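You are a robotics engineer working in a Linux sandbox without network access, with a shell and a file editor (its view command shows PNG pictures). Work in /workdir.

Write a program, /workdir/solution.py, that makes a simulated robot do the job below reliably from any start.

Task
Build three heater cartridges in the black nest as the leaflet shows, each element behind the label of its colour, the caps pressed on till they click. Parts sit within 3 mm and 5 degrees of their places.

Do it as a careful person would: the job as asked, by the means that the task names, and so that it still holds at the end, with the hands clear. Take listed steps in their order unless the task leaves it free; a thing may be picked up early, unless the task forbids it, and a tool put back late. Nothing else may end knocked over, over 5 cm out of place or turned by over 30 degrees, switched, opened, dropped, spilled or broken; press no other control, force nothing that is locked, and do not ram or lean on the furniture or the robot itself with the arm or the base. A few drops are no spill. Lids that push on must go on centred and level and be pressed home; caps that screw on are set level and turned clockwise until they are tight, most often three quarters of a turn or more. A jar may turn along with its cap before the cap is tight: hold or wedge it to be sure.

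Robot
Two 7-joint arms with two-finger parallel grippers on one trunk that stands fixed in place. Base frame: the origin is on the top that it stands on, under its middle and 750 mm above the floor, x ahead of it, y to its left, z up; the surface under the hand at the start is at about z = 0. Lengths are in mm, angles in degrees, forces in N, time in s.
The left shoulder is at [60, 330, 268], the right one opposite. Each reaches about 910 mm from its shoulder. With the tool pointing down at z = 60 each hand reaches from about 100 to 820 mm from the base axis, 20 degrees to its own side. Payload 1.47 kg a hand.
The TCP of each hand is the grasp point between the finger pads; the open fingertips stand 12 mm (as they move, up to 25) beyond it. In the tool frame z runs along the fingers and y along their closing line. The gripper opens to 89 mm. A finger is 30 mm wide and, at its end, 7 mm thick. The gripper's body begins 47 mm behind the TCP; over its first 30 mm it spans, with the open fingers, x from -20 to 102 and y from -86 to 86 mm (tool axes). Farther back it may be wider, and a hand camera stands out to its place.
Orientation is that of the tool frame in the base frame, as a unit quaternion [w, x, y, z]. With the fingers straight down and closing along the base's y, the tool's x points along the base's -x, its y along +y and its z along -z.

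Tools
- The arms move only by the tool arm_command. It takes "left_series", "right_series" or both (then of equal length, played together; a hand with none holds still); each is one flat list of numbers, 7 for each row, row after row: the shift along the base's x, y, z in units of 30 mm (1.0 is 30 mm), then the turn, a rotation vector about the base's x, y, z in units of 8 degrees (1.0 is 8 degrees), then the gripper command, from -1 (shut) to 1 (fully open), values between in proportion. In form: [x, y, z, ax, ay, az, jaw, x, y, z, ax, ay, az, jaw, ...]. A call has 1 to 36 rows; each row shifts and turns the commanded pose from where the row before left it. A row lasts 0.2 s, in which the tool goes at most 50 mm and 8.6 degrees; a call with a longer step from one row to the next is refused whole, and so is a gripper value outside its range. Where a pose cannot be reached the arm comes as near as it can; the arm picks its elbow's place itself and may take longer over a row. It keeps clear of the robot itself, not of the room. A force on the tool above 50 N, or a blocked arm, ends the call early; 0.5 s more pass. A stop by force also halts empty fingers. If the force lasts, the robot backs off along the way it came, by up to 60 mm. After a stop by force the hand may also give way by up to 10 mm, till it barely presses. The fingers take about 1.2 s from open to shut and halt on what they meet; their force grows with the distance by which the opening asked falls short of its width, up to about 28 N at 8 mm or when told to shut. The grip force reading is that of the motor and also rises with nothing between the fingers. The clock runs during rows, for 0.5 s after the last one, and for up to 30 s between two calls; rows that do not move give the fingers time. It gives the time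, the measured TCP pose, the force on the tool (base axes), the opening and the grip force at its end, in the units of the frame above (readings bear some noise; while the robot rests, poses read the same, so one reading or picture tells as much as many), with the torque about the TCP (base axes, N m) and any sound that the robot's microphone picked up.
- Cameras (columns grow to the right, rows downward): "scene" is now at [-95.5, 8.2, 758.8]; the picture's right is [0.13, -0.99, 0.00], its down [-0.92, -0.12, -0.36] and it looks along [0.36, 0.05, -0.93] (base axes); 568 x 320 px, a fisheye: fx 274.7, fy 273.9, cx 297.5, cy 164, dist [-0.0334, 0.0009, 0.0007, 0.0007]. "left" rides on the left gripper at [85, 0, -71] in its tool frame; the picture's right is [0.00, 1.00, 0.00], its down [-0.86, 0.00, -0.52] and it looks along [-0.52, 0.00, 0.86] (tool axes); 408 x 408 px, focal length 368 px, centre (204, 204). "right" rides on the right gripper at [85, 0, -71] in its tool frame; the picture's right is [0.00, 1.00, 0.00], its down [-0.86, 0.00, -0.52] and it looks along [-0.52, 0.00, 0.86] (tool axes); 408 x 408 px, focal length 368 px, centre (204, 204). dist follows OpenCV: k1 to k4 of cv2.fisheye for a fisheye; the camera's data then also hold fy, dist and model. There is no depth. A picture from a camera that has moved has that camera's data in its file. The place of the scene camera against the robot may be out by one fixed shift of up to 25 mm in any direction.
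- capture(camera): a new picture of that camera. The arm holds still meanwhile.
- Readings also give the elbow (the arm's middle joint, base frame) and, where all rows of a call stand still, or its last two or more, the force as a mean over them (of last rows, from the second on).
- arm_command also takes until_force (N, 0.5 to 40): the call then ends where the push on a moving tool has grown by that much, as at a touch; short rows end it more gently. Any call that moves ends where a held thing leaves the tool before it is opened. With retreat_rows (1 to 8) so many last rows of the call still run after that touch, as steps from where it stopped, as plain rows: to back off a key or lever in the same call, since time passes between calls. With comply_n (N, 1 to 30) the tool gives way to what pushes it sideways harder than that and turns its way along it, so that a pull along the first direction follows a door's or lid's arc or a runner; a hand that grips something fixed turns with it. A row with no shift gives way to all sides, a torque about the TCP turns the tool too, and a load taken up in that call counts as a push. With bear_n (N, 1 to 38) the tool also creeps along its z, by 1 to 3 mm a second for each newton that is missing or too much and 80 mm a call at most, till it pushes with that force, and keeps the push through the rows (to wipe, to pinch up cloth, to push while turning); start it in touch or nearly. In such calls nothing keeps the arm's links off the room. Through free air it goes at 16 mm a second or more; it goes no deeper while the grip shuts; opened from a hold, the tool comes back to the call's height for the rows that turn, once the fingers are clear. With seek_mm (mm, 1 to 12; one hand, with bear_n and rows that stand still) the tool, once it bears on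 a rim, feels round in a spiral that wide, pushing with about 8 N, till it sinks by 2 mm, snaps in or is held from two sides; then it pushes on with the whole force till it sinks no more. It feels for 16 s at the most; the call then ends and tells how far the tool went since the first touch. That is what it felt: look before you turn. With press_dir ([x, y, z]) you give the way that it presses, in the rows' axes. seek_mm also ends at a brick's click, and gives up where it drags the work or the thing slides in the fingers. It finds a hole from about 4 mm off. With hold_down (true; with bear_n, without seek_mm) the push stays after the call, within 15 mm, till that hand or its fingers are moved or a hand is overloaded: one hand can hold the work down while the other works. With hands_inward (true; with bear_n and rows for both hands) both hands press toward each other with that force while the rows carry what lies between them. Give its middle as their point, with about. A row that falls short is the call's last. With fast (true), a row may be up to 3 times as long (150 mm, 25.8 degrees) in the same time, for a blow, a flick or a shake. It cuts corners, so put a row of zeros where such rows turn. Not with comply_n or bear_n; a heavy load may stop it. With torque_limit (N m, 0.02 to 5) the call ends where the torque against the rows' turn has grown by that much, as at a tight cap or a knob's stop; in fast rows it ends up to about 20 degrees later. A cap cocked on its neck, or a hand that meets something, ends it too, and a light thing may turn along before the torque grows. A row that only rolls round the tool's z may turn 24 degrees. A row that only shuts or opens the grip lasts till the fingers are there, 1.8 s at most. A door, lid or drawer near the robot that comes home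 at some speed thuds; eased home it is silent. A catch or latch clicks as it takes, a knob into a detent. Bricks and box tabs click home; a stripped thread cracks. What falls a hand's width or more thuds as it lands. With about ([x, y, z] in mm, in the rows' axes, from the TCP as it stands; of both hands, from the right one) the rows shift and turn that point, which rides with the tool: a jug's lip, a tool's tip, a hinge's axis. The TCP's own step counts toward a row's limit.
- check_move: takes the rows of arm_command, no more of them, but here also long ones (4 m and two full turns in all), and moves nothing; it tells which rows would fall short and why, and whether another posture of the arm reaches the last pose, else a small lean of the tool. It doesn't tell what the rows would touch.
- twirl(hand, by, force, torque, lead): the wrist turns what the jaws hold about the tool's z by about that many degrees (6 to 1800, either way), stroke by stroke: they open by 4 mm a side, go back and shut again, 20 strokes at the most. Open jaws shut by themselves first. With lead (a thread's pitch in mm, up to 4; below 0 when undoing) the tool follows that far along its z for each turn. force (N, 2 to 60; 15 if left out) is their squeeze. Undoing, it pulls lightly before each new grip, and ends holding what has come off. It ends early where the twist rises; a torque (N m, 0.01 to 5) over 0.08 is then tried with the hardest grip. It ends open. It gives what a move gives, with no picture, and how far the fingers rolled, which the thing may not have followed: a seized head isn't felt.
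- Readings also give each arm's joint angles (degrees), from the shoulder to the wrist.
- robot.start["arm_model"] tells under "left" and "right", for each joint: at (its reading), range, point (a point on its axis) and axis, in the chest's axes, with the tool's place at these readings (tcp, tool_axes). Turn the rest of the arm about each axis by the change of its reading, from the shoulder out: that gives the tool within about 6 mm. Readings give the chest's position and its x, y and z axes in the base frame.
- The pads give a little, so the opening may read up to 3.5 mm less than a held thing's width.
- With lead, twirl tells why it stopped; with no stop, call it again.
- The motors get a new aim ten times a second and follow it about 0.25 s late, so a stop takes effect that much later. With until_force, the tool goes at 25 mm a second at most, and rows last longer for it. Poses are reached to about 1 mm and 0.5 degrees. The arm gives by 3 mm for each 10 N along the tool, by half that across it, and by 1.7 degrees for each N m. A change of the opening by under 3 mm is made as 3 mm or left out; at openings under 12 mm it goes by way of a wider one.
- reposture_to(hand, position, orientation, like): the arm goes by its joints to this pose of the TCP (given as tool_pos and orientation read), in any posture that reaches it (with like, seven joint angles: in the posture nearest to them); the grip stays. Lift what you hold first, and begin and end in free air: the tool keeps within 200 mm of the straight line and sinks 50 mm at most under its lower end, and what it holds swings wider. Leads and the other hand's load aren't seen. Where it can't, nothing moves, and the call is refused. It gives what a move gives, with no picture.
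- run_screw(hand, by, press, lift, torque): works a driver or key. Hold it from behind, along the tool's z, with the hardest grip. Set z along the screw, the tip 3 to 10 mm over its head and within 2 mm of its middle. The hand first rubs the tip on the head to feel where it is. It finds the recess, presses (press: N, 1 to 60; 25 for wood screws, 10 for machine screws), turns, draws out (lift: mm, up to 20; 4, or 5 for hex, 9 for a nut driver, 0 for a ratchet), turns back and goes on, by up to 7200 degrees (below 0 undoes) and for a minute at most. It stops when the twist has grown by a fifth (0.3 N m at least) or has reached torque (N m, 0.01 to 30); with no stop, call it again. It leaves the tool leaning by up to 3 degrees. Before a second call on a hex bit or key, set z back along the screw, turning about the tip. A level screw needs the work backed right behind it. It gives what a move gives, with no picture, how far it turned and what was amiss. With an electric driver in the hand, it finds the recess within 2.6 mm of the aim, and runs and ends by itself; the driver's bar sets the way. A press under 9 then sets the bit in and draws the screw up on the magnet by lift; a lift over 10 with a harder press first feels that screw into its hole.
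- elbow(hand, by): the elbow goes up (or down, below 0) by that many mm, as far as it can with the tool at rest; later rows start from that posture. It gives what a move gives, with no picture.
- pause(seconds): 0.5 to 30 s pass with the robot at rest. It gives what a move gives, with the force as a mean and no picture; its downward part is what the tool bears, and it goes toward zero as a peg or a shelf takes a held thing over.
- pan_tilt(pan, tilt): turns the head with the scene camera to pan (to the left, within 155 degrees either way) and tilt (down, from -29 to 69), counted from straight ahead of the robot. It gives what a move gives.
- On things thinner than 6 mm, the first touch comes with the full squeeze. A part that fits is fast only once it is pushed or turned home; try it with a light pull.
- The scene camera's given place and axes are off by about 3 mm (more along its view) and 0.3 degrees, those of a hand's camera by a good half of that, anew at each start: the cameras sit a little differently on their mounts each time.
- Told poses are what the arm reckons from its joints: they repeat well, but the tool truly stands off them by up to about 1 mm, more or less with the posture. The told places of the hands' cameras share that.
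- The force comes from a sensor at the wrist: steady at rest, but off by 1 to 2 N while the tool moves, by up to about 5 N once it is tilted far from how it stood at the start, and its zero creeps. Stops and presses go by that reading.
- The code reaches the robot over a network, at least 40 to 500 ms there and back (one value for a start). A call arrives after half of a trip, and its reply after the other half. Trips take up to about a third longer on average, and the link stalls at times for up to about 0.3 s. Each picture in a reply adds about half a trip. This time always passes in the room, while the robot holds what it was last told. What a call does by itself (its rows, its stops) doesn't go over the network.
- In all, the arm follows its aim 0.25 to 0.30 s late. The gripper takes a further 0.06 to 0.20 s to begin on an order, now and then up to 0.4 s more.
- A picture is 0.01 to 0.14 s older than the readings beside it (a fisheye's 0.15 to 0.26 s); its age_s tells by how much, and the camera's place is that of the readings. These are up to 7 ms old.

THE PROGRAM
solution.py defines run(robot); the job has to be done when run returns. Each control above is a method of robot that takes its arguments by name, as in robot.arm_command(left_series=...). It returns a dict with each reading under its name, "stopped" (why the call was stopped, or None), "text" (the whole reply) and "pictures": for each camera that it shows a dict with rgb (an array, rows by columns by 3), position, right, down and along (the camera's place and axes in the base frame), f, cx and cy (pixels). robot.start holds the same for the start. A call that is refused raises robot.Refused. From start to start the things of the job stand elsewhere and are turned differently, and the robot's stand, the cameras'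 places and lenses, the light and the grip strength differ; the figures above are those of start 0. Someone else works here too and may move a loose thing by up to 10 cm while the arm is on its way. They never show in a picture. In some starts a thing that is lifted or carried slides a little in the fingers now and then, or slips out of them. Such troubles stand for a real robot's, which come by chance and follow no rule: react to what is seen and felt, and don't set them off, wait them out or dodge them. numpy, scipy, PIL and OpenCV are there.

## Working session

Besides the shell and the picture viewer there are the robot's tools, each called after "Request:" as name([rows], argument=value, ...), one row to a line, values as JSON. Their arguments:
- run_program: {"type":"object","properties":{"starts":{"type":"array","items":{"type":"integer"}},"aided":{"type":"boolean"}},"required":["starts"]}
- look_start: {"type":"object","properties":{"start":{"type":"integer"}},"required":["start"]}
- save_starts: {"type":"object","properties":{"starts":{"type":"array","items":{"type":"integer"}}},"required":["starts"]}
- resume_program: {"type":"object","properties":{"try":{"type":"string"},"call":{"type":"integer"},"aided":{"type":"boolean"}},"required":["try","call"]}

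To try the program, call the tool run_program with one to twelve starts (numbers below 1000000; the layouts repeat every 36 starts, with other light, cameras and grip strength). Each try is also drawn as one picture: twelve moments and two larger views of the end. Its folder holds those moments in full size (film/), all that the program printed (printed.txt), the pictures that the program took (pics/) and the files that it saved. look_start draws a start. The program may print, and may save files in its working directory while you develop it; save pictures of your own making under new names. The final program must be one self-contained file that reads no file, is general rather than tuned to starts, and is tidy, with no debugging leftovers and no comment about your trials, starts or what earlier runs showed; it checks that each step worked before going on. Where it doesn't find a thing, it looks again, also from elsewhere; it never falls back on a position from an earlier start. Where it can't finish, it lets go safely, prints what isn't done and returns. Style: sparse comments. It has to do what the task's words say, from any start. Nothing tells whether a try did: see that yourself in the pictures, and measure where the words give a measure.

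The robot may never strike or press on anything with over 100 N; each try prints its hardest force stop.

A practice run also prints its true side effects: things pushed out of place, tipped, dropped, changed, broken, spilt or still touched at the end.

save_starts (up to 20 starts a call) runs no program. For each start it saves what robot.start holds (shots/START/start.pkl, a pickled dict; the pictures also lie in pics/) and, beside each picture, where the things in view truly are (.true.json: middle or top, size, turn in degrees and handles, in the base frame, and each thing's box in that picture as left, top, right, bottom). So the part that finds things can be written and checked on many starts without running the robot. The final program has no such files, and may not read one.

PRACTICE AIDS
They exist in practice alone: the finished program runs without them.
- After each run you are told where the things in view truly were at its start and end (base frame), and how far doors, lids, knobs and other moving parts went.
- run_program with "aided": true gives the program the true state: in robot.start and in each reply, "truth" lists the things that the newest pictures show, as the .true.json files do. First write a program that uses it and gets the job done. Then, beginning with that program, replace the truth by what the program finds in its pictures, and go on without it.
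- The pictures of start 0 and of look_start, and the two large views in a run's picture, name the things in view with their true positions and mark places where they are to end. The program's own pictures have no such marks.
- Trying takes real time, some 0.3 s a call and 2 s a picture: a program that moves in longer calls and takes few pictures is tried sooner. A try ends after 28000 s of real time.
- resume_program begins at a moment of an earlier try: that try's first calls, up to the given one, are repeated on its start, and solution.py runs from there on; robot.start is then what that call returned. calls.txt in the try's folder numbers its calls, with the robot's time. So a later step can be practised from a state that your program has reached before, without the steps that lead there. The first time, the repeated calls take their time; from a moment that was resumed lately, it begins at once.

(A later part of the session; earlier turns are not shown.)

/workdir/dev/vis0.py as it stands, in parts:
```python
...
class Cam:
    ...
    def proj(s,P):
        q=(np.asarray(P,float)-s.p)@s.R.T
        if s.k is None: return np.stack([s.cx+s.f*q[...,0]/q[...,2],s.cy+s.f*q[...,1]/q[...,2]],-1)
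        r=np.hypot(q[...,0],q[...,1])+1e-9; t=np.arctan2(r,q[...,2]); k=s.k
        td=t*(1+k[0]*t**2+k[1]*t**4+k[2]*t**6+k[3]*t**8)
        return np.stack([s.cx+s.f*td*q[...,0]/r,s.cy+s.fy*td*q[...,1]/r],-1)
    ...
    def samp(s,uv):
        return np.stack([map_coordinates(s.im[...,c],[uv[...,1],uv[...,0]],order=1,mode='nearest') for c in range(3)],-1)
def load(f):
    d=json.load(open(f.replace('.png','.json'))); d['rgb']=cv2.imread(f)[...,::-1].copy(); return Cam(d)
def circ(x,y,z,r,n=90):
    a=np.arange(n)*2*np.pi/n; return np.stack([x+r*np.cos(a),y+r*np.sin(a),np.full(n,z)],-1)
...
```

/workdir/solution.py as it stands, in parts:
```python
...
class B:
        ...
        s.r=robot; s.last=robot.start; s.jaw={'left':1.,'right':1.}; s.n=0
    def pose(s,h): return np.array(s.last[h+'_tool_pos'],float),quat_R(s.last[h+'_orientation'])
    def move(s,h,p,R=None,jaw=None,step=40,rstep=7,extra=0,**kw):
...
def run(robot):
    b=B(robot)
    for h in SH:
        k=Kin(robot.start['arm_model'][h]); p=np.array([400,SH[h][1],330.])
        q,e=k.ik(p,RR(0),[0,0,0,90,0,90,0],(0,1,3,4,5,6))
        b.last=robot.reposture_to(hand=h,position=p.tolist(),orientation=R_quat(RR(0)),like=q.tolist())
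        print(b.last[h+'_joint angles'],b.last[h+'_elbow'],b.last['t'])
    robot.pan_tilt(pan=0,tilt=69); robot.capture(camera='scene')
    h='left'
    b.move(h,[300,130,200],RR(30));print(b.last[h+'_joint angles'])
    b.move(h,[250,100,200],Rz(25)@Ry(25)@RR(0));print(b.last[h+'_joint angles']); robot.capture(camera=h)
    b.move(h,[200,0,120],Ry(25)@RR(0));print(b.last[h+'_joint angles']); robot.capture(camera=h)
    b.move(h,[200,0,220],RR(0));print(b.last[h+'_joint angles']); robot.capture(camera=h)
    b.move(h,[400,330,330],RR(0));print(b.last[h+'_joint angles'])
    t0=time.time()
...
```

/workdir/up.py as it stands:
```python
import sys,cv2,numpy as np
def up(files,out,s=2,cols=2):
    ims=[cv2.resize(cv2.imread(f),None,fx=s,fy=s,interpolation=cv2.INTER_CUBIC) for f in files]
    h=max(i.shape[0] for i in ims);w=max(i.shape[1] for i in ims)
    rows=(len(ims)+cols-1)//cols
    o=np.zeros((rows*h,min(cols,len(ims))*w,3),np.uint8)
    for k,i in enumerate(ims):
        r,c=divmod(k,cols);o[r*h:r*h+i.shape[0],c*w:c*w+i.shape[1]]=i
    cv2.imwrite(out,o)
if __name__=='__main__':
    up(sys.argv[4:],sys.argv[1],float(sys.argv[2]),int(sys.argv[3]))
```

```bash
cd /workdir; d=$(ls -d runs/* | tail -1); head -12 $d/printed.txt; python3 up.py v/a.png 1.2 4 $(ls $d/pics/*.png | tail -4)
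```

```text
[-0.6, -27.0, 0.3, 125.9, 0.3, 81.1, -0.4] [-26.1, 329.0, 553.0] 4.0
[0.4, -27.1, -0.4, 125.9, -0.2, 81.1, 0.3] [-26.9, -331.0, 553.1] 7.5
move left [300 130 200] err [-0.9 -0.9 -0.6] [0.19 0.17 0.02] F [-0.3, -0.2, -0.1] open 88.8 None t 11.3 pics []
[6.3, -34.4, 30.5, 148.5, 18.7, 63.4, 53.6]
move left [250 100 200] err [0.3 0.6 0.2] [-0.24  0.03  0.13] F [-0.5, -1.4, -0.1] open 88.8 None t 12.7 pics []
[10.1, -24.6, 22.0, 143.8, 30.0, 77.0, 42.6]
move left [200   0 120] err [0.8 1.2 0.1] [-0.05 -0.29 -0.22] F [-0.3, -1.5, -0.6] open 88.8 None t 15.2 pics []
[19.0, -1.5, 36.4, 137.4, 24.2, 60.9, 40.0]
move left [200   0 220] err [-0.2 -0.9  0.4] [-0.11  0.34  0.11] F [-0.3, -0.3, -0.2] open 88.8 None t 17.7 pics []
[22.8, -27.5, 39.4, 138.3, 19.2, 65.0, 50.5]
move left [400 330 330] err [0.1 0.2 0.1] [ 0.23 -0.11  0.11] F [-0.1, -0.5, -0.1] open 88.8 None t 20.8 pics []
[6.4, -27.2, -4.9, 125.9, -2.4, 81.1, 2.5]
```

View /workdir/v/a.png

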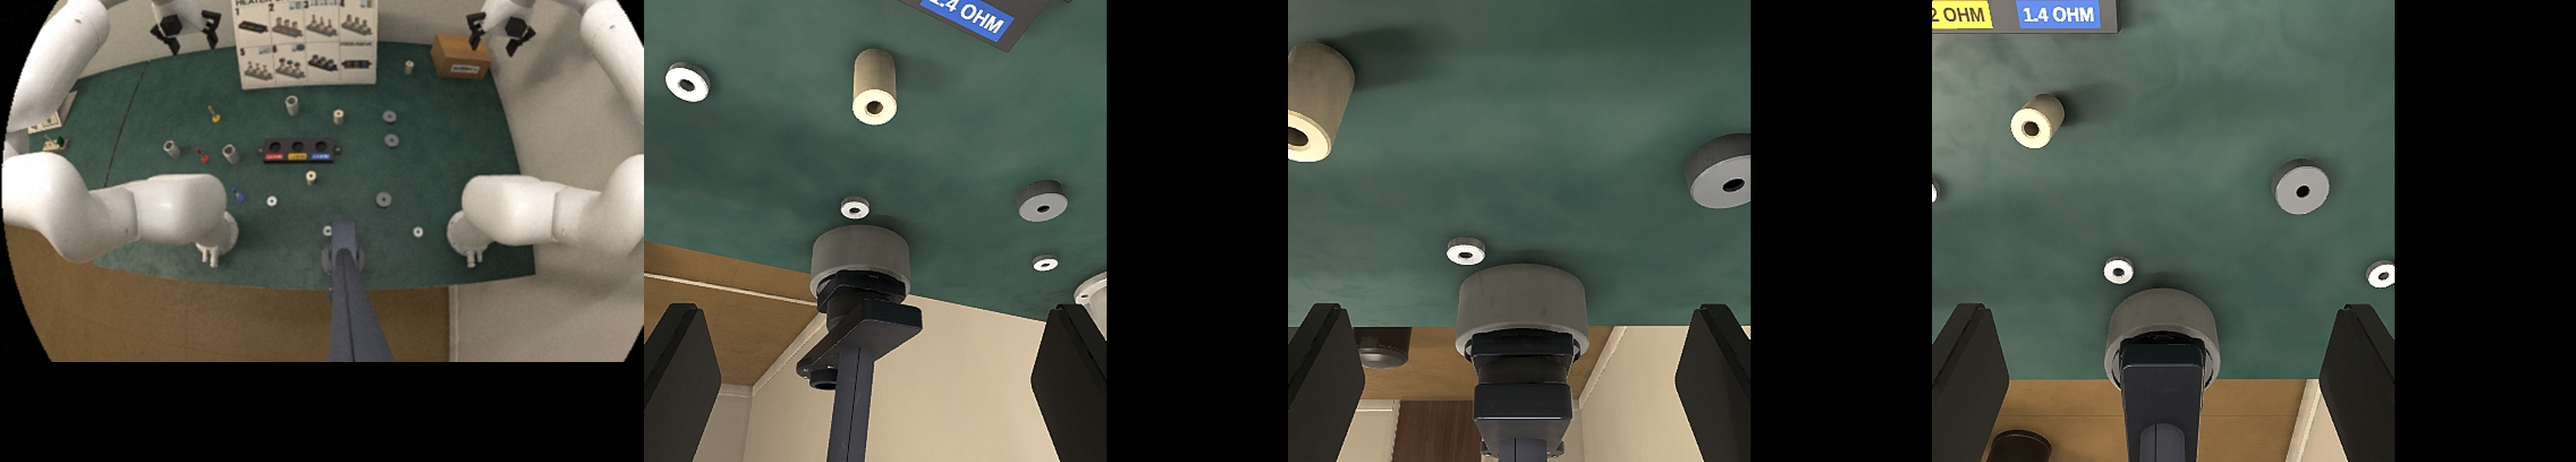

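```bash
cd /workdir; cat > /tmp/c.py <<'E'
import sys; sys.path.insert(0,'dev')
from vis0 import *
import collections
np.set_printoptions(suppress=True,linewidth=200,precision=2)
D=collections.defaultdict(list)
def ch(v): v=v+6.; return np.stack([np.log(v[...,1]/v[...,0]),np.log(v[...,1]/v[...,2]),v.mean(-1)-6],-1)
for s in range(36):
  for h in ('left','right'):
    c=load(f'shots/{s}/pics/000_{h}.png'); T=json.load(open(f'shots/{s}/pics/000_{h}.true.json'))['things']
    for t in T:
        if t['name'] in('leaflet','stock carton'): continue
        x,y,_=t['centre']; H=t['size'][2]; r=t['size'][0]/2; n=t['name'].split()[-1] if 'elem' not in t['name'] else t['name'].split()[0]
        u=c.proj(circ(x,y,0,r+18))
        if u.min()<0 or u.max()>407 or u[:,1].max()>260: continue
        bg=np.median(c.samp(u),0); D['table'].append(ch(bg))
        top=np.median(c.samp(c.proj(circ(x,y,4 if H==66 else H,14.5 if H==52 else r*.7))),0); D[n+' top'].append(ch(top))
        d=c.p[:2]-[x,y]; 
        if np.hypot(*d)>120 and H!=66:
            d/=np.hypot(*d); sd=c.samp(c.proj(np.array([[x+d[0]*r,y+d[1]*r,H*.5]])))[0]; D[n+' side'].append(ch(sd))
for k,v in sorted(D.items()):
    v=np.array(v); print(k.ljust(12),len(v),*[np.percentile(v[:,i],[0,10,50,90,100]) for i in range(3)])
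E
python3 /tmp/c.py; python3 up.py v/a.png 0.8 6 shots/{2,3,5,8,10,13,17,20,23,26,30,33}/pics/000_left.png
```

```text
barrel side  18 [-0.07 -0.02  0.01  0.08  0.1 ] [-0.02  0.01  0.07  0.1   0.14] [ 88.54  98.88 114.5  165.44 175.48]
barrel top   29 [-0.06 -0.05  0.    0.03  0.2 ] [-0.02 -0.    0.04  0.08  0.11] [ 67.04  98.32 178.28 228.59 254.84]
blue top     2 [0.36 0.36 0.36 0.36 0.36] [-0.58 -0.57 -0.56 -0.55 -0.54] [ 97.78  98.4  100.88 103.36 103.98]
cap side     12 [-0.01 -0.01  0.06  0.12  0.22] [-0.09 -0.03 -0.    0.04  0.07] [ 47.29  54.05  62.11  73.85 122.38]
cap top      17 [-0.04 -0.03  0.01  0.05  0.07] [-0.08 -0.06 -0.01  0.01  0.06] [ 84.19 106.71 115.38 160.29 171.03]
red top      9 [-1.   -0.96 -0.87 -0.83 -0.82] [0.   0.   0.04 0.08 0.12] [ 75.76  76.62  88.69 106.56 113.25]
seal side    32 [-0.04  0.01  0.06  0.22  0.24] [-0.07 -0.04  0.    0.06  0.12] [ 58.78  62.73  94.14 191.63 240.87]
seal top     41 [-0.05 -0.01  0.01  0.03  0.05] [-0.05 -0.04 -0.    0.03  0.09] [119.97 172.52 216.5  246.78 254.78]
table        139 [0.13 0.21 0.27 0.32 0.38] [-0.04  0.01  0.06  0.1   0.15] [ 45.35  60.38  71.62  87.17 101.12]
tube side    19 [-0.15 -0.1  -0.06 -0.01  0.05] [0.1  0.11 0.16 0.19 0.2 ] [ 76.95  85.63 117.13 148.94 164.04]
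tube top     29 [-0.12 -0.1  -0.05 -0.    0.03] [0.03 0.09 0.13 0.18 0.21] [132.08 184.31 210.37 234.82 248.22]
yellow top   12 [-0.32 -0.27 -0.24 -0.18 -0.18] [0.84 0.87 1.01 1.08 1.14] [ 99.03 109.39 126.78 145.65 159.46]
```

View /workdir/v/a.png

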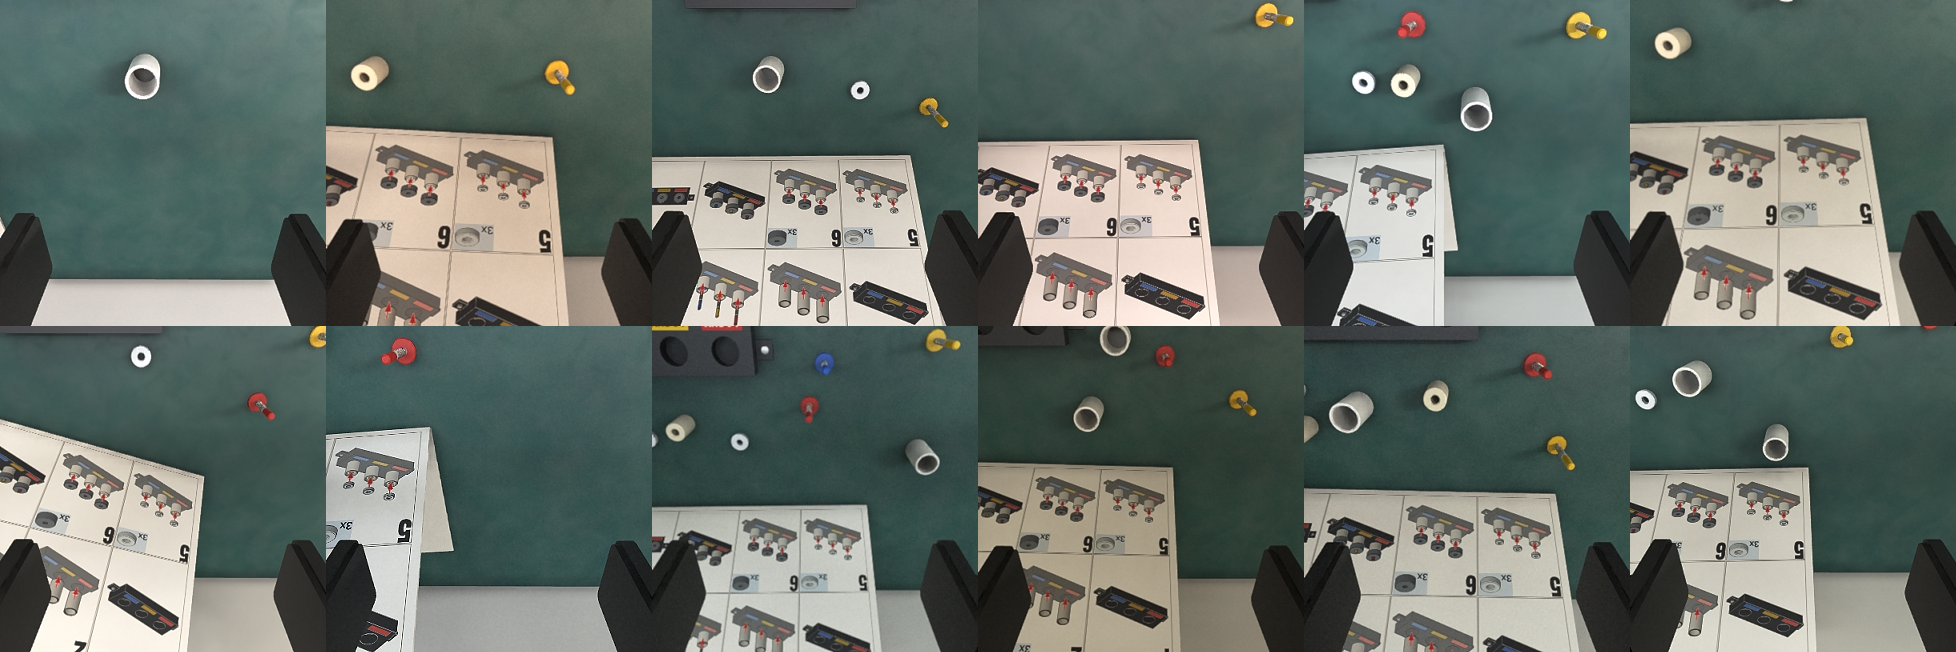

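```bash
cd /workdir; mkdir -p src; cat > src/00_head.py <<'E'
"""Builds three heater cartridges: barrels, elements, wick tubes, seals, caps."""
import itertools
import math
from dataclasses import dataclass, replace

import cv2
import numpy as np
from scipy import ndimage
from scipy.optimize import least_squares
from scipy.spatial.transform import Rotation

UP = np.array([0.0, 0.0, 1.0])
HANDS = ("left", "right")
COLOURS = ("red", "yellow", "blue")


def unit(v):
    v = np.asarray(v, float)
    return v / (np.linalg.norm(v, axis=-1, keepdims=True) + 1e-12)


def norm(v):
    return float(np.linalg.norm(v))


def wrap(angle):
    return (angle + 180.0) % 360.0 - 180.0


def heading(angle):
    return np.array([math.cos(math.radians(angle)), math.sin(math.radians(angle)), 0.0])


def bearing(v):
    return math.degrees(math.atan2(v[1], v[0]))


def turn(rotvec):
    """Rotation matrix of a rotation vector in degrees."""
    return cv2.Rodrigues(np.radians(np.asarray(rotvec, float)))[0]


def turn_between(a, b):
    return Rotation.from_matrix(b @ a.T).as_rotvec(degrees=True)


def angle_between(a, b):
    return math.degrees(math.acos(np.clip(unit(a) @ unit(b), -1, 1)))


def at_height(p, z):
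    return np.array([p[0], p[1], z], float)


class Trouble(Exception):
    """A step did not work."""


E
cat > src/10_view.py <<'E'
# ---------------------------------------------------------------- pictures

class View:
    """A picture together with its camera's geometry."""

    def __init__(self, data, camera):
        self.camera = camera
        self.told_place = np.array(data["position"], float)
        u, _, v = np.linalg.svd(np.array([data["right"], data["down"], data["along"]], float))
        self.told_axes = u @ v
        self.place, self.axes = self.told_place, self.told_axes
        self.focal = np.array([data["f"], data.get("fy", data["f"])], float)
        self.centre = np.array([data["cx"], data["cy"]], float) - 0.5
        self.dist = data.get("dist") if data.get("model") == "fisheye" else None
        self.rgb = np.asarray(data["rgb"])[..., :3].astype(np.float32)
        self.size = np.array(self.rgb.shape[1::-1])
        self._tints = None

    def correct(self, mount):
        """Applies a mounting error: shift (mm) and turn (degrees) in the camera's axes."""
        self.place = self.told_place + mount[:3] @ self.told_axes
        self.axes = turn(mount[3:]) @ self.told_axes
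        return self

    def _bend(self, t):
        k = self.dist
        return t * (1 + k[0] * t ** 2 + k[1] * t ** 4 + k[2] * t ** 6 + k[3] * t ** 8)

    def project(self, points):
        q = (np.asarray(points, float) - self.place) @ self.axes.T
        if self.dist is None:
            return self.centre + self.focal * q[..., :2] / np.maximum(q[..., 2:], 1.0)
        r = np.linalg.norm(q[..., :2], axis=-1, keepdims=True) + 1e-9
        return self.centre + self.focal * q[..., :2] / r * self._bend(np.arctan2(r, q[..., 2:]))

    def on_plane(self, pixels, z):
        q = (np.asarray(pixels, float) - self.centre) / self.focal
        if self.dist is not None:
            r = np.linalg.norm(q, axis=-1, keepdims=True) + 1e-9
            t = r
            for _ in range(6):
                t = t + r - self._bend(t)
            q = q / r * np.tan(np.minimum(t, 1.5))
        ray = np.concatenate([q, np.ones_like(q[..., :1])], -1) @ self.axes
        return self.place + ray * (z - self.place[2]) / np.minimum(ray[..., 2:], -1e-3)

    def shows(self, pixels, margin=1.0):
        return np.all((pixels >= margin) & (pixels <= self.size - 1 - margin), axis=-1)

    def sample(self, pixels, image=None):
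        image = self.rgb if image is None else image
        at = [pixels[..., 1], pixels[..., 0]]
        if image.ndim == 2:
            return ndimage.map_coordinates(image, at, order=1, mode="nearest", output=np.float32)
        return np.stack([self.sample(pixels, image[..., c]) for c in range(image.shape[2])], -1)

    def scale(self, point):
        """Pixels per millimetre at a point."""
        return self.focal[0] / norm(point - self.place)

    @property
    def tints(self):
        """Masks of the green table top and of the three colours; white-balanced log ratios."""
        if self._tints is None:
            rgb = cv2.GaussianBlur(self.rgb, (0, 0), 0.8) + 6
            gr, gb = np.log(rgb[..., 1] / rgb[..., 0]), np.log(rgb[..., 1] / rgb[..., 2])
            green = (gr > 0.13) & (gr < 0.55) & (gb > -0.12) & (gb < 0.3)
            if green.mean() > 0.05:
                gb = gb - np.clip(np.median(gb[green]) - 0.06, -0.08, 0.08)
                gr = gr - np.clip(np.percentile(gr[green], 70) - 0.29, -0.05, 0.06)
            light = rgb.mean(-1) - 6
            self._tints = {
                "table": (gr > 0.115) & (gb > -0.13) & (gb < 0.3) & (light > 14) & (light < 190),
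                "red": (gr < -0.45) & (gb < 0.3),
                "yellow": (gb > 0.6) & (gr < 0.05) & (gr > -0.45),
                "blue": (gb < -0.3) & (gr > 0.1),
                "gr": gr, "gb": gb, "light": light}
        return self._tints


E
cat > src/20_nest.py <<'E'
# ---------------------------------------------------------------- the nest

NEST_TOP, PITCH, SOCKET_R = 25.0, 61.5, 16.4
NEST_FRONT, NEST_BACK, NEST_HALF = -39.0, 27.5, 93.5
LABEL_X, LABEL_HALF = -29.3, (7.1, 22.8)


@dataclass
class Nest:
    centre: np.ndarray
    yaw: float
    colours: tuple

    def point(self, x, y, z=0.0):
        """Nest coordinates (from the middle socket's rim; labels at -x) to the base frame."""
        x, y, z = (np.asarray(v, float)[..., None] for v in (x, y, z))
        return self.centre + x * heading(self.yaw) + y * heading(self.yaw + 90) + z * UP

    def socket(self, i):
        return self.point(0, (i - 1) * PITCH)


def nest_likeness(view, nest):
    def share(mask, x, y, z=0.0):
        pixels = view.project(nest.point(*np.meshgrid(x, y), z))
        return float(np.mean(view.sample(pixels, mask.astype(np.float32)) * view.shows(pixels)))

    t = view.tints
    labels = [share(t[c], LABEL_X + np.arange(-5, 6, 2.5), (i - 1) * PITCH + np.arange(-20, 21, 4))
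              for i, c in enumerate(nest.colours)]
    along = np.arange(-85, 86, 10)
    body = share(~t["table"] & (t["light"] < 130), np.arange(-15, 24, 6), along)
    around = share(t["table"], [-70, 60], along, -NEST_TOP)
    return min(np.mean(labels) / 0.7, 1) * body * min(around / 0.7, 1)


def find_nest(views):
    """Looks for three coloured labels in a row on a dark block."""
    best, best_score = None, 0.5
    for view in views:
        spots = []
        for colour in COLOURS:
            mask = cv2.morphologyEx(view.tints[colour].astype(np.uint8), cv2.MORPH_CLOSE, np.ones((3, 3)))
            _, _, stats, centres = cv2.connectedComponentsWithStats(mask)
            places = view.on_plane(centres[1:], NEST_TOP)
            spots.append([(colour, p) for p, area in zip(places, stats[1:, 4])
                          if 80 < area / view.scale(p) ** 2 < 1200 and norm(p) < 700])
        for trio in itertools.product(*spots):
            for a, b, c in itertools.permutations(trio):
                if abs(norm(c[1] - a[1]) - 2 * PITCH) > 16 or norm((a[1] + c[1]) / 2 - b[1]) > 12:
                    continue
                yaw = bearing(c[1] - a[1]) - 90
                nest = Nest((a[1] + b[1] + c[1]) / 3 - LABEL_X * heading(yaw), yaw, (a[0], b[0], c[0]))
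                score = nest_likeness(view, nest) * (0.8 if view.camera == "scene" else 1)
                if score > best_score:
                    best, best_score = nest, score
    return best


E
cat > src/40_arm.py <<'E'
# ---------------------------------------------------------------- arms

FULL_OPENING = 89.0
ROW_MM, ROW_DEG, ROLL_DEG = 48.0, 8.3, 20.0
CAMERA_AT = np.array([85.0, 0.0, -71.0])
HOME_JOINTS = [0, -27, 0, 126, 0, 81, 0]


def tip_depth(opening):
    """How far the fingertips stand beyond the TCP; they move on a linkage."""
    return math.sqrt(55.0 ** 2 - ((opening - 17.0) / 2) ** 2) - 29.8


def tool_axes(yaw, lean=0.0):
    """Fingers down, camera on the side that yaw points to; lean tips the wrist to that side."""
    x, y = heading(yaw), heading(yaw - 90)
    return turn(-lean * y) @ np.column_stack([x, y, -UP])


@dataclass
class Pose:
    at: np.ndarray
    yaw: float
    lean: float = 0.0

    @property
    def axes(self):
        return tool_axes(self.yaw, self.lean)

    def moved(self, shift):
        return replace(self, at=self.at + shift)


class Arm:
    """Keeps the commanded pose of one hand and turns paths into rows."""

    def __init__(self, robot, name):
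        self.robot, self.name, self.reading = robot, name, robot.start
        model = robot.start["arm_model"][name]
        self.shoulder = np.array(model["point"][0]) + robot.start["chest position"]
        self.side = float(np.sign(self.shoulder[1]))
        self.at, self.axes = self.measured()
        self.opening = self.read("opening")
        first = View(robot.start["pictures"][name], name)
        self.camera_at = (first.told_place - self.at) @ self.axes
        self.camera_axes = first.told_axes @ self.axes
        self.mount = np.zeros(6)
        self.held = None

    def read(self, what):
        return self.reading[f"{self.name}_{what}"]

    def measured(self):
        w, x, y, z = self.read("orientation")
        return np.array(self.read("tool_pos"), float), Rotation.from_quat([x, y, z, w]).as_matrix()

    @property
    def pose(self):
        yaw = bearing(self.axes[:, 1]) + 90
        return Pose(self.at.copy(), yaw, math.degrees(math.atan2(-self.axes[:, 2] @ heading(yaw), -self.axes[2, 2])))

    def polar(self, pose):
        """Radius and bearing from the shoulder, height, yaw against that bearing, lean."""
        d = pose.at - self.shoulder
        return np.array([norm(d[:2]), bearing(d), pose.at[2], wrap(pose.yaw - bearing(d)), pose.lean])

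    def from_polar(self, v):
        return Pose(at_height(self.shoulder + v[0] * heading(v[1]), v[2]), v[1] + v[3], v[4])

    def sweep(self, stops):
        """Poses, a row apart, that lead through the stops in arcs round the shoulder."""
        path = []
        for a, b in zip(stops, stops[1:]):
            d = b - a
            way = norm([d[0], math.radians(d[1]) * max(a[0], b[0]), d[2]])
            degrees = math.hypot(d[1] + d[3], d[4])
            n = math.ceil(max(way / ROW_MM, degrees / (ROLL_DEG if way < 0.01 and abs(d[4]) < 0.01 else ROW_DEG)))
            path += [self.from_polar(a + d * (i + 1) / n) for i in range(n)]
        return path

    def rows(self, path, step=None):
        rows, at, axes = [], self.at, self.axes
        jaw = 2 * min(self.opening, FULL_OPENING) / FULL_OPENING - 1
        for pose in path:
            shift, rotvec = pose.at - at, turn_between(axes, pose.axes)
            rolls = norm(shift) < 0.01 and norm(np.cross(rotvec, axes[:, 2])) < 0.01
            n = max(1, math.ceil(max(norm(shift) / (step or ROW_MM + 1), norm(rotvec) / (23 if rolls else 8.5))))
            rows += [[*(shift / n / 30), *(rotvec / n / 8), jaw]] * n
            at, axes = pose.at, pose.axes
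        return rows

    def series(self, rows):
        return {f"{self.name}_series": [float(v) for row in rows for v in row]}

    def update(self, reading, rows):
        """Returns whether the rows ran to their end."""
        self.reading = reading
        for row in rows:
            self.at = self.at + 30 * np.array(row[:3])
            self.axes = turn(8 * np.array(row[3:6])) @ self.axes
        at, axes = self.measured()
        arrived = not reading["stopped"] and norm(at - self.at) < 4 and norm(turn_between(axes, self.axes)) < 2
        if not arrived:
            self.at, self.axes = at, axes
        return arrived

    def follow(self, path, opening=None, step=None, rest=0, **options):
        if opening is not None:
            self.opening = opening
        rows = self.rows(list(path) + [path[-1]] * rest, step)
        for i in range(0, len(rows), 36):
            chunk = rows[i:i + 36]
            if not self.update(self.robot.arm_command(**self.series(chunk), **options), chunk):
                return False
        return True

    def look(self):
        data = self.robot.capture(camera=self.name)["pictures"][self.name]
        view = View(data, self.name).correct(self.mount)
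        view.tool_axes = view.told_axes.T @ self.camera_axes
        view.tool_at = view.told_place - view.tool_axes @ self.camera_at
        view.opening = self.read("opening")
        return view

    def unwind(self):
        """The yaw against the bearing, on the branch that the last joint is on."""
        v = self.polar(self.pose)
        wanted = self.side * self.read("joint angles")[6]
        v[3] = wanted + wrap(v[3] - wanted)
        return v

    def straighten(self):
        """Brings the elbow back over the line from the shoulder to the hand."""
        x, y, z, w = Rotation.from_matrix(self.axes).as_quat()
        v = self.polar(self.pose)
        like = [-self.side * v[1], *HOME_JOINTS[1:6], self.side * v[3]]
        reading = self.robot.reposture_to(hand=self.name, position=self.at.tolist(),
                                          orientation=[w, x, y, z], like=[float(q) for q in like])
        self.update(reading, [])


def together(robot, arms, paths):
    """Moves both arms at once."""
    rows = [arm.rows(path) for arm, path in zip(arms, paths)]
    count = max(map(len, rows)) + 1
    rows = [r + [[0] * 6 + r[-1][6:]] * (count - len(r)) for r in rows]
    for i in range(0, count, 36):
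        chunks = [r[i:i + 36] for r in rows]
        reading = robot.arm_command(**arms[0].series(chunks[0]), **arms[1].series(chunks[1]))
        if not all([arm.update(reading, chunk) for arm, chunk in zip(arms, chunks)]):
            return False
    return True


E
cat > dev/c1.py <<'E'
import time,json
def run(robot):
    t0=time.time()
    arms=[Arm(robot,h) for h in HANDS]
    def st(tag):
        print(tag,'t',arms[0].reading['t'],arms[1].reading['t'],'real %.0f'%(time.time()-t0),[a.read('joint angles') for a in arms],[np.round(a.measured()[0]-a.at,1).tolist() for a in arms])
    paths=[]
    for a in arms:
        v=a.unwind(); up=v.copy(); up[2]=max(v[2],330); up[0]=min(v[0],max(340,v[0]-40))
        mid=np.array([290,-14*a.side,330,np.clip(v[3],-135,135),0])
        paths.append(a.sweep([v,up,mid]))
    print(together(robot,arms,paths)); st('hub')
    for a in arms: a.straighten()
    st('straight')
    views=[]
    sg=[np.sign(a.polar(a.pose)[3]) for a in arms]
    for rel in (135,67.5,0,-67.5,-135):
        print(together(robot,arms,[a.sweep([a.polar(a.pose),np.array([290,-14*a.side,330,rel*s+1e-3,0])]) for a,s in zip(arms,sg)]));st(rel)
        views+=[a.look() for a in arms]
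    robot.pan_tilt(pan=0,tilt=69)
    views.append(View(robot.capture(camera='scene')['pictures']['scene'],'scene'))
    nest=find_nest(views); print(nest)
    park=[np.array([290,25,330,0,0]),np.array([290,-8,330,0,0])]
    a=arms[1]; a.follow(a.sweep([a.polar(a.pose),park[1]]))
    for a,pk in zip(arms,park):
        v0=a.polar(a.pose); v=a.polar(Pose(at_height(nest.centre,250),0)); s=np.sign(v0[3]+.1); v[3]=120*s
        a.follow(a.sweep([v0,v]),rest=1); st('over'); a.look()
        for rel in (120,0,-120):
            v0=a.polar(a.pose); v[2]=135; v[3]=rel*s
            a.follow(a.sweep([v0,v]),rest=1); st(rel); a.look()
        v[2]=230
        a.follow(a.sweep([a.polar(a.pose),v,pk])); st('park')
    r=robot.capture(camera='scene')
E
cat src/*.py dev/c1.py > solution.py; cat src/*.py > lib.py; cat > dev/ld.py <<'E'
import sys,json,glob,cv2,numpy as np
sys.path.insert(0,'/workdir')
np.set_printoptions(suppress=True,linewidth=200,precision=2)
import lib
def load(f):
    d=json.load(open(f.replace('.png','.json'))); d['rgb']=cv2.imread(f)[...,::-1].copy()
    v=lib.View(d,f.split('_')[-1][:-4]); v.file=f; return v
E
python3 - <<'E'
import sys; sys.path.insert(0,'dev')
from ld import *
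for s in range(36):
    n=lib.find_nest([load(f'shots/{s}/pics/000_scene.png')]); print(s,None if n is None else (n.centre[:2].round().tolist(),round(n.yaw,1),''.join(c[0] for c in n.colours)),end='; ')
E
```

```text
0 ([301.0, -88.0], 0.4, 'byr'); 1 ([294.0, -27.0], 0.3, 'byr'); 2 ([291.0, 118.0], 0.3, 'byr'); 3 ([298.0, -40.0], -0.1, 'byr'); 4 ([302.0, 9.0], 0.4, 'byr'); 5 ([308.0, 22.0], 0.1, 'byr'); 6 ([295.0, 62.0], 0.1, 'byr'); 7 ([310.0, 22.0], -0.5, 'byr'); 8 ([308.0, 18.0], -0.3, 'byr'); 9 ([293.0, 117.0], -0.1, 'byr'); 10 ([300.0, 34.0], 0.2, 'byr'); 11 ([197.0, -43.0], 0.2, 'byr'); 12 ([298.0, 119.0], -0.2, 'byr'); 13 ([301.0, 31.0], -0.4, 'byr'); 14 ([300.0, 31.0], 0.3, 'byr'); 15 ([294.0, 70.0], 0.2, 'byr'); 16 ([303.0, 107.0], 0.0, 'byr'); 17 ([289.0, -38.0], 0.1, 'byr'); 18 ([305.0, -88.0], -0.2, 'byr'); 19 ([241.0, 22.0], 0.3, 'byr'); 20 ([304.0, 13.0], -1.0, 'byr'); 21 ([247.0, 62.0], -0.4, 'byr'); 22 ([304.0, -72.0], -0.2, 'byr'); 23 ([290.0, 17.0], 0.1, 'byr'); 24 ([301.0, -38.0], -0.5, 'byr'); 25 ([239.0, -35.0], 0.1, 'byr'); 26 ([305.0, -67.0], 0.1, 'byr'); 27 ([305.0, 59.0], -0.3, 'byr'); 28 ([246.0, 33.0], -0.4, 'byr'); 29 ([290.0, 75.0], 0.1, 'byr'); 30 ([304.0, -41.0], 0.2, 'byr'); 31 ([242.0, 115.0], -0.7, 'byr'); 32 ([299.0, 116.0], 0.2, 'byr'); 33 ([307.0, 120.0], 0.2, 'byr'); 34 ([309.0, 31.0], 0.5, 'byr'); 35 ([290.0, 80.0], -0.3, 'byr'); 
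```

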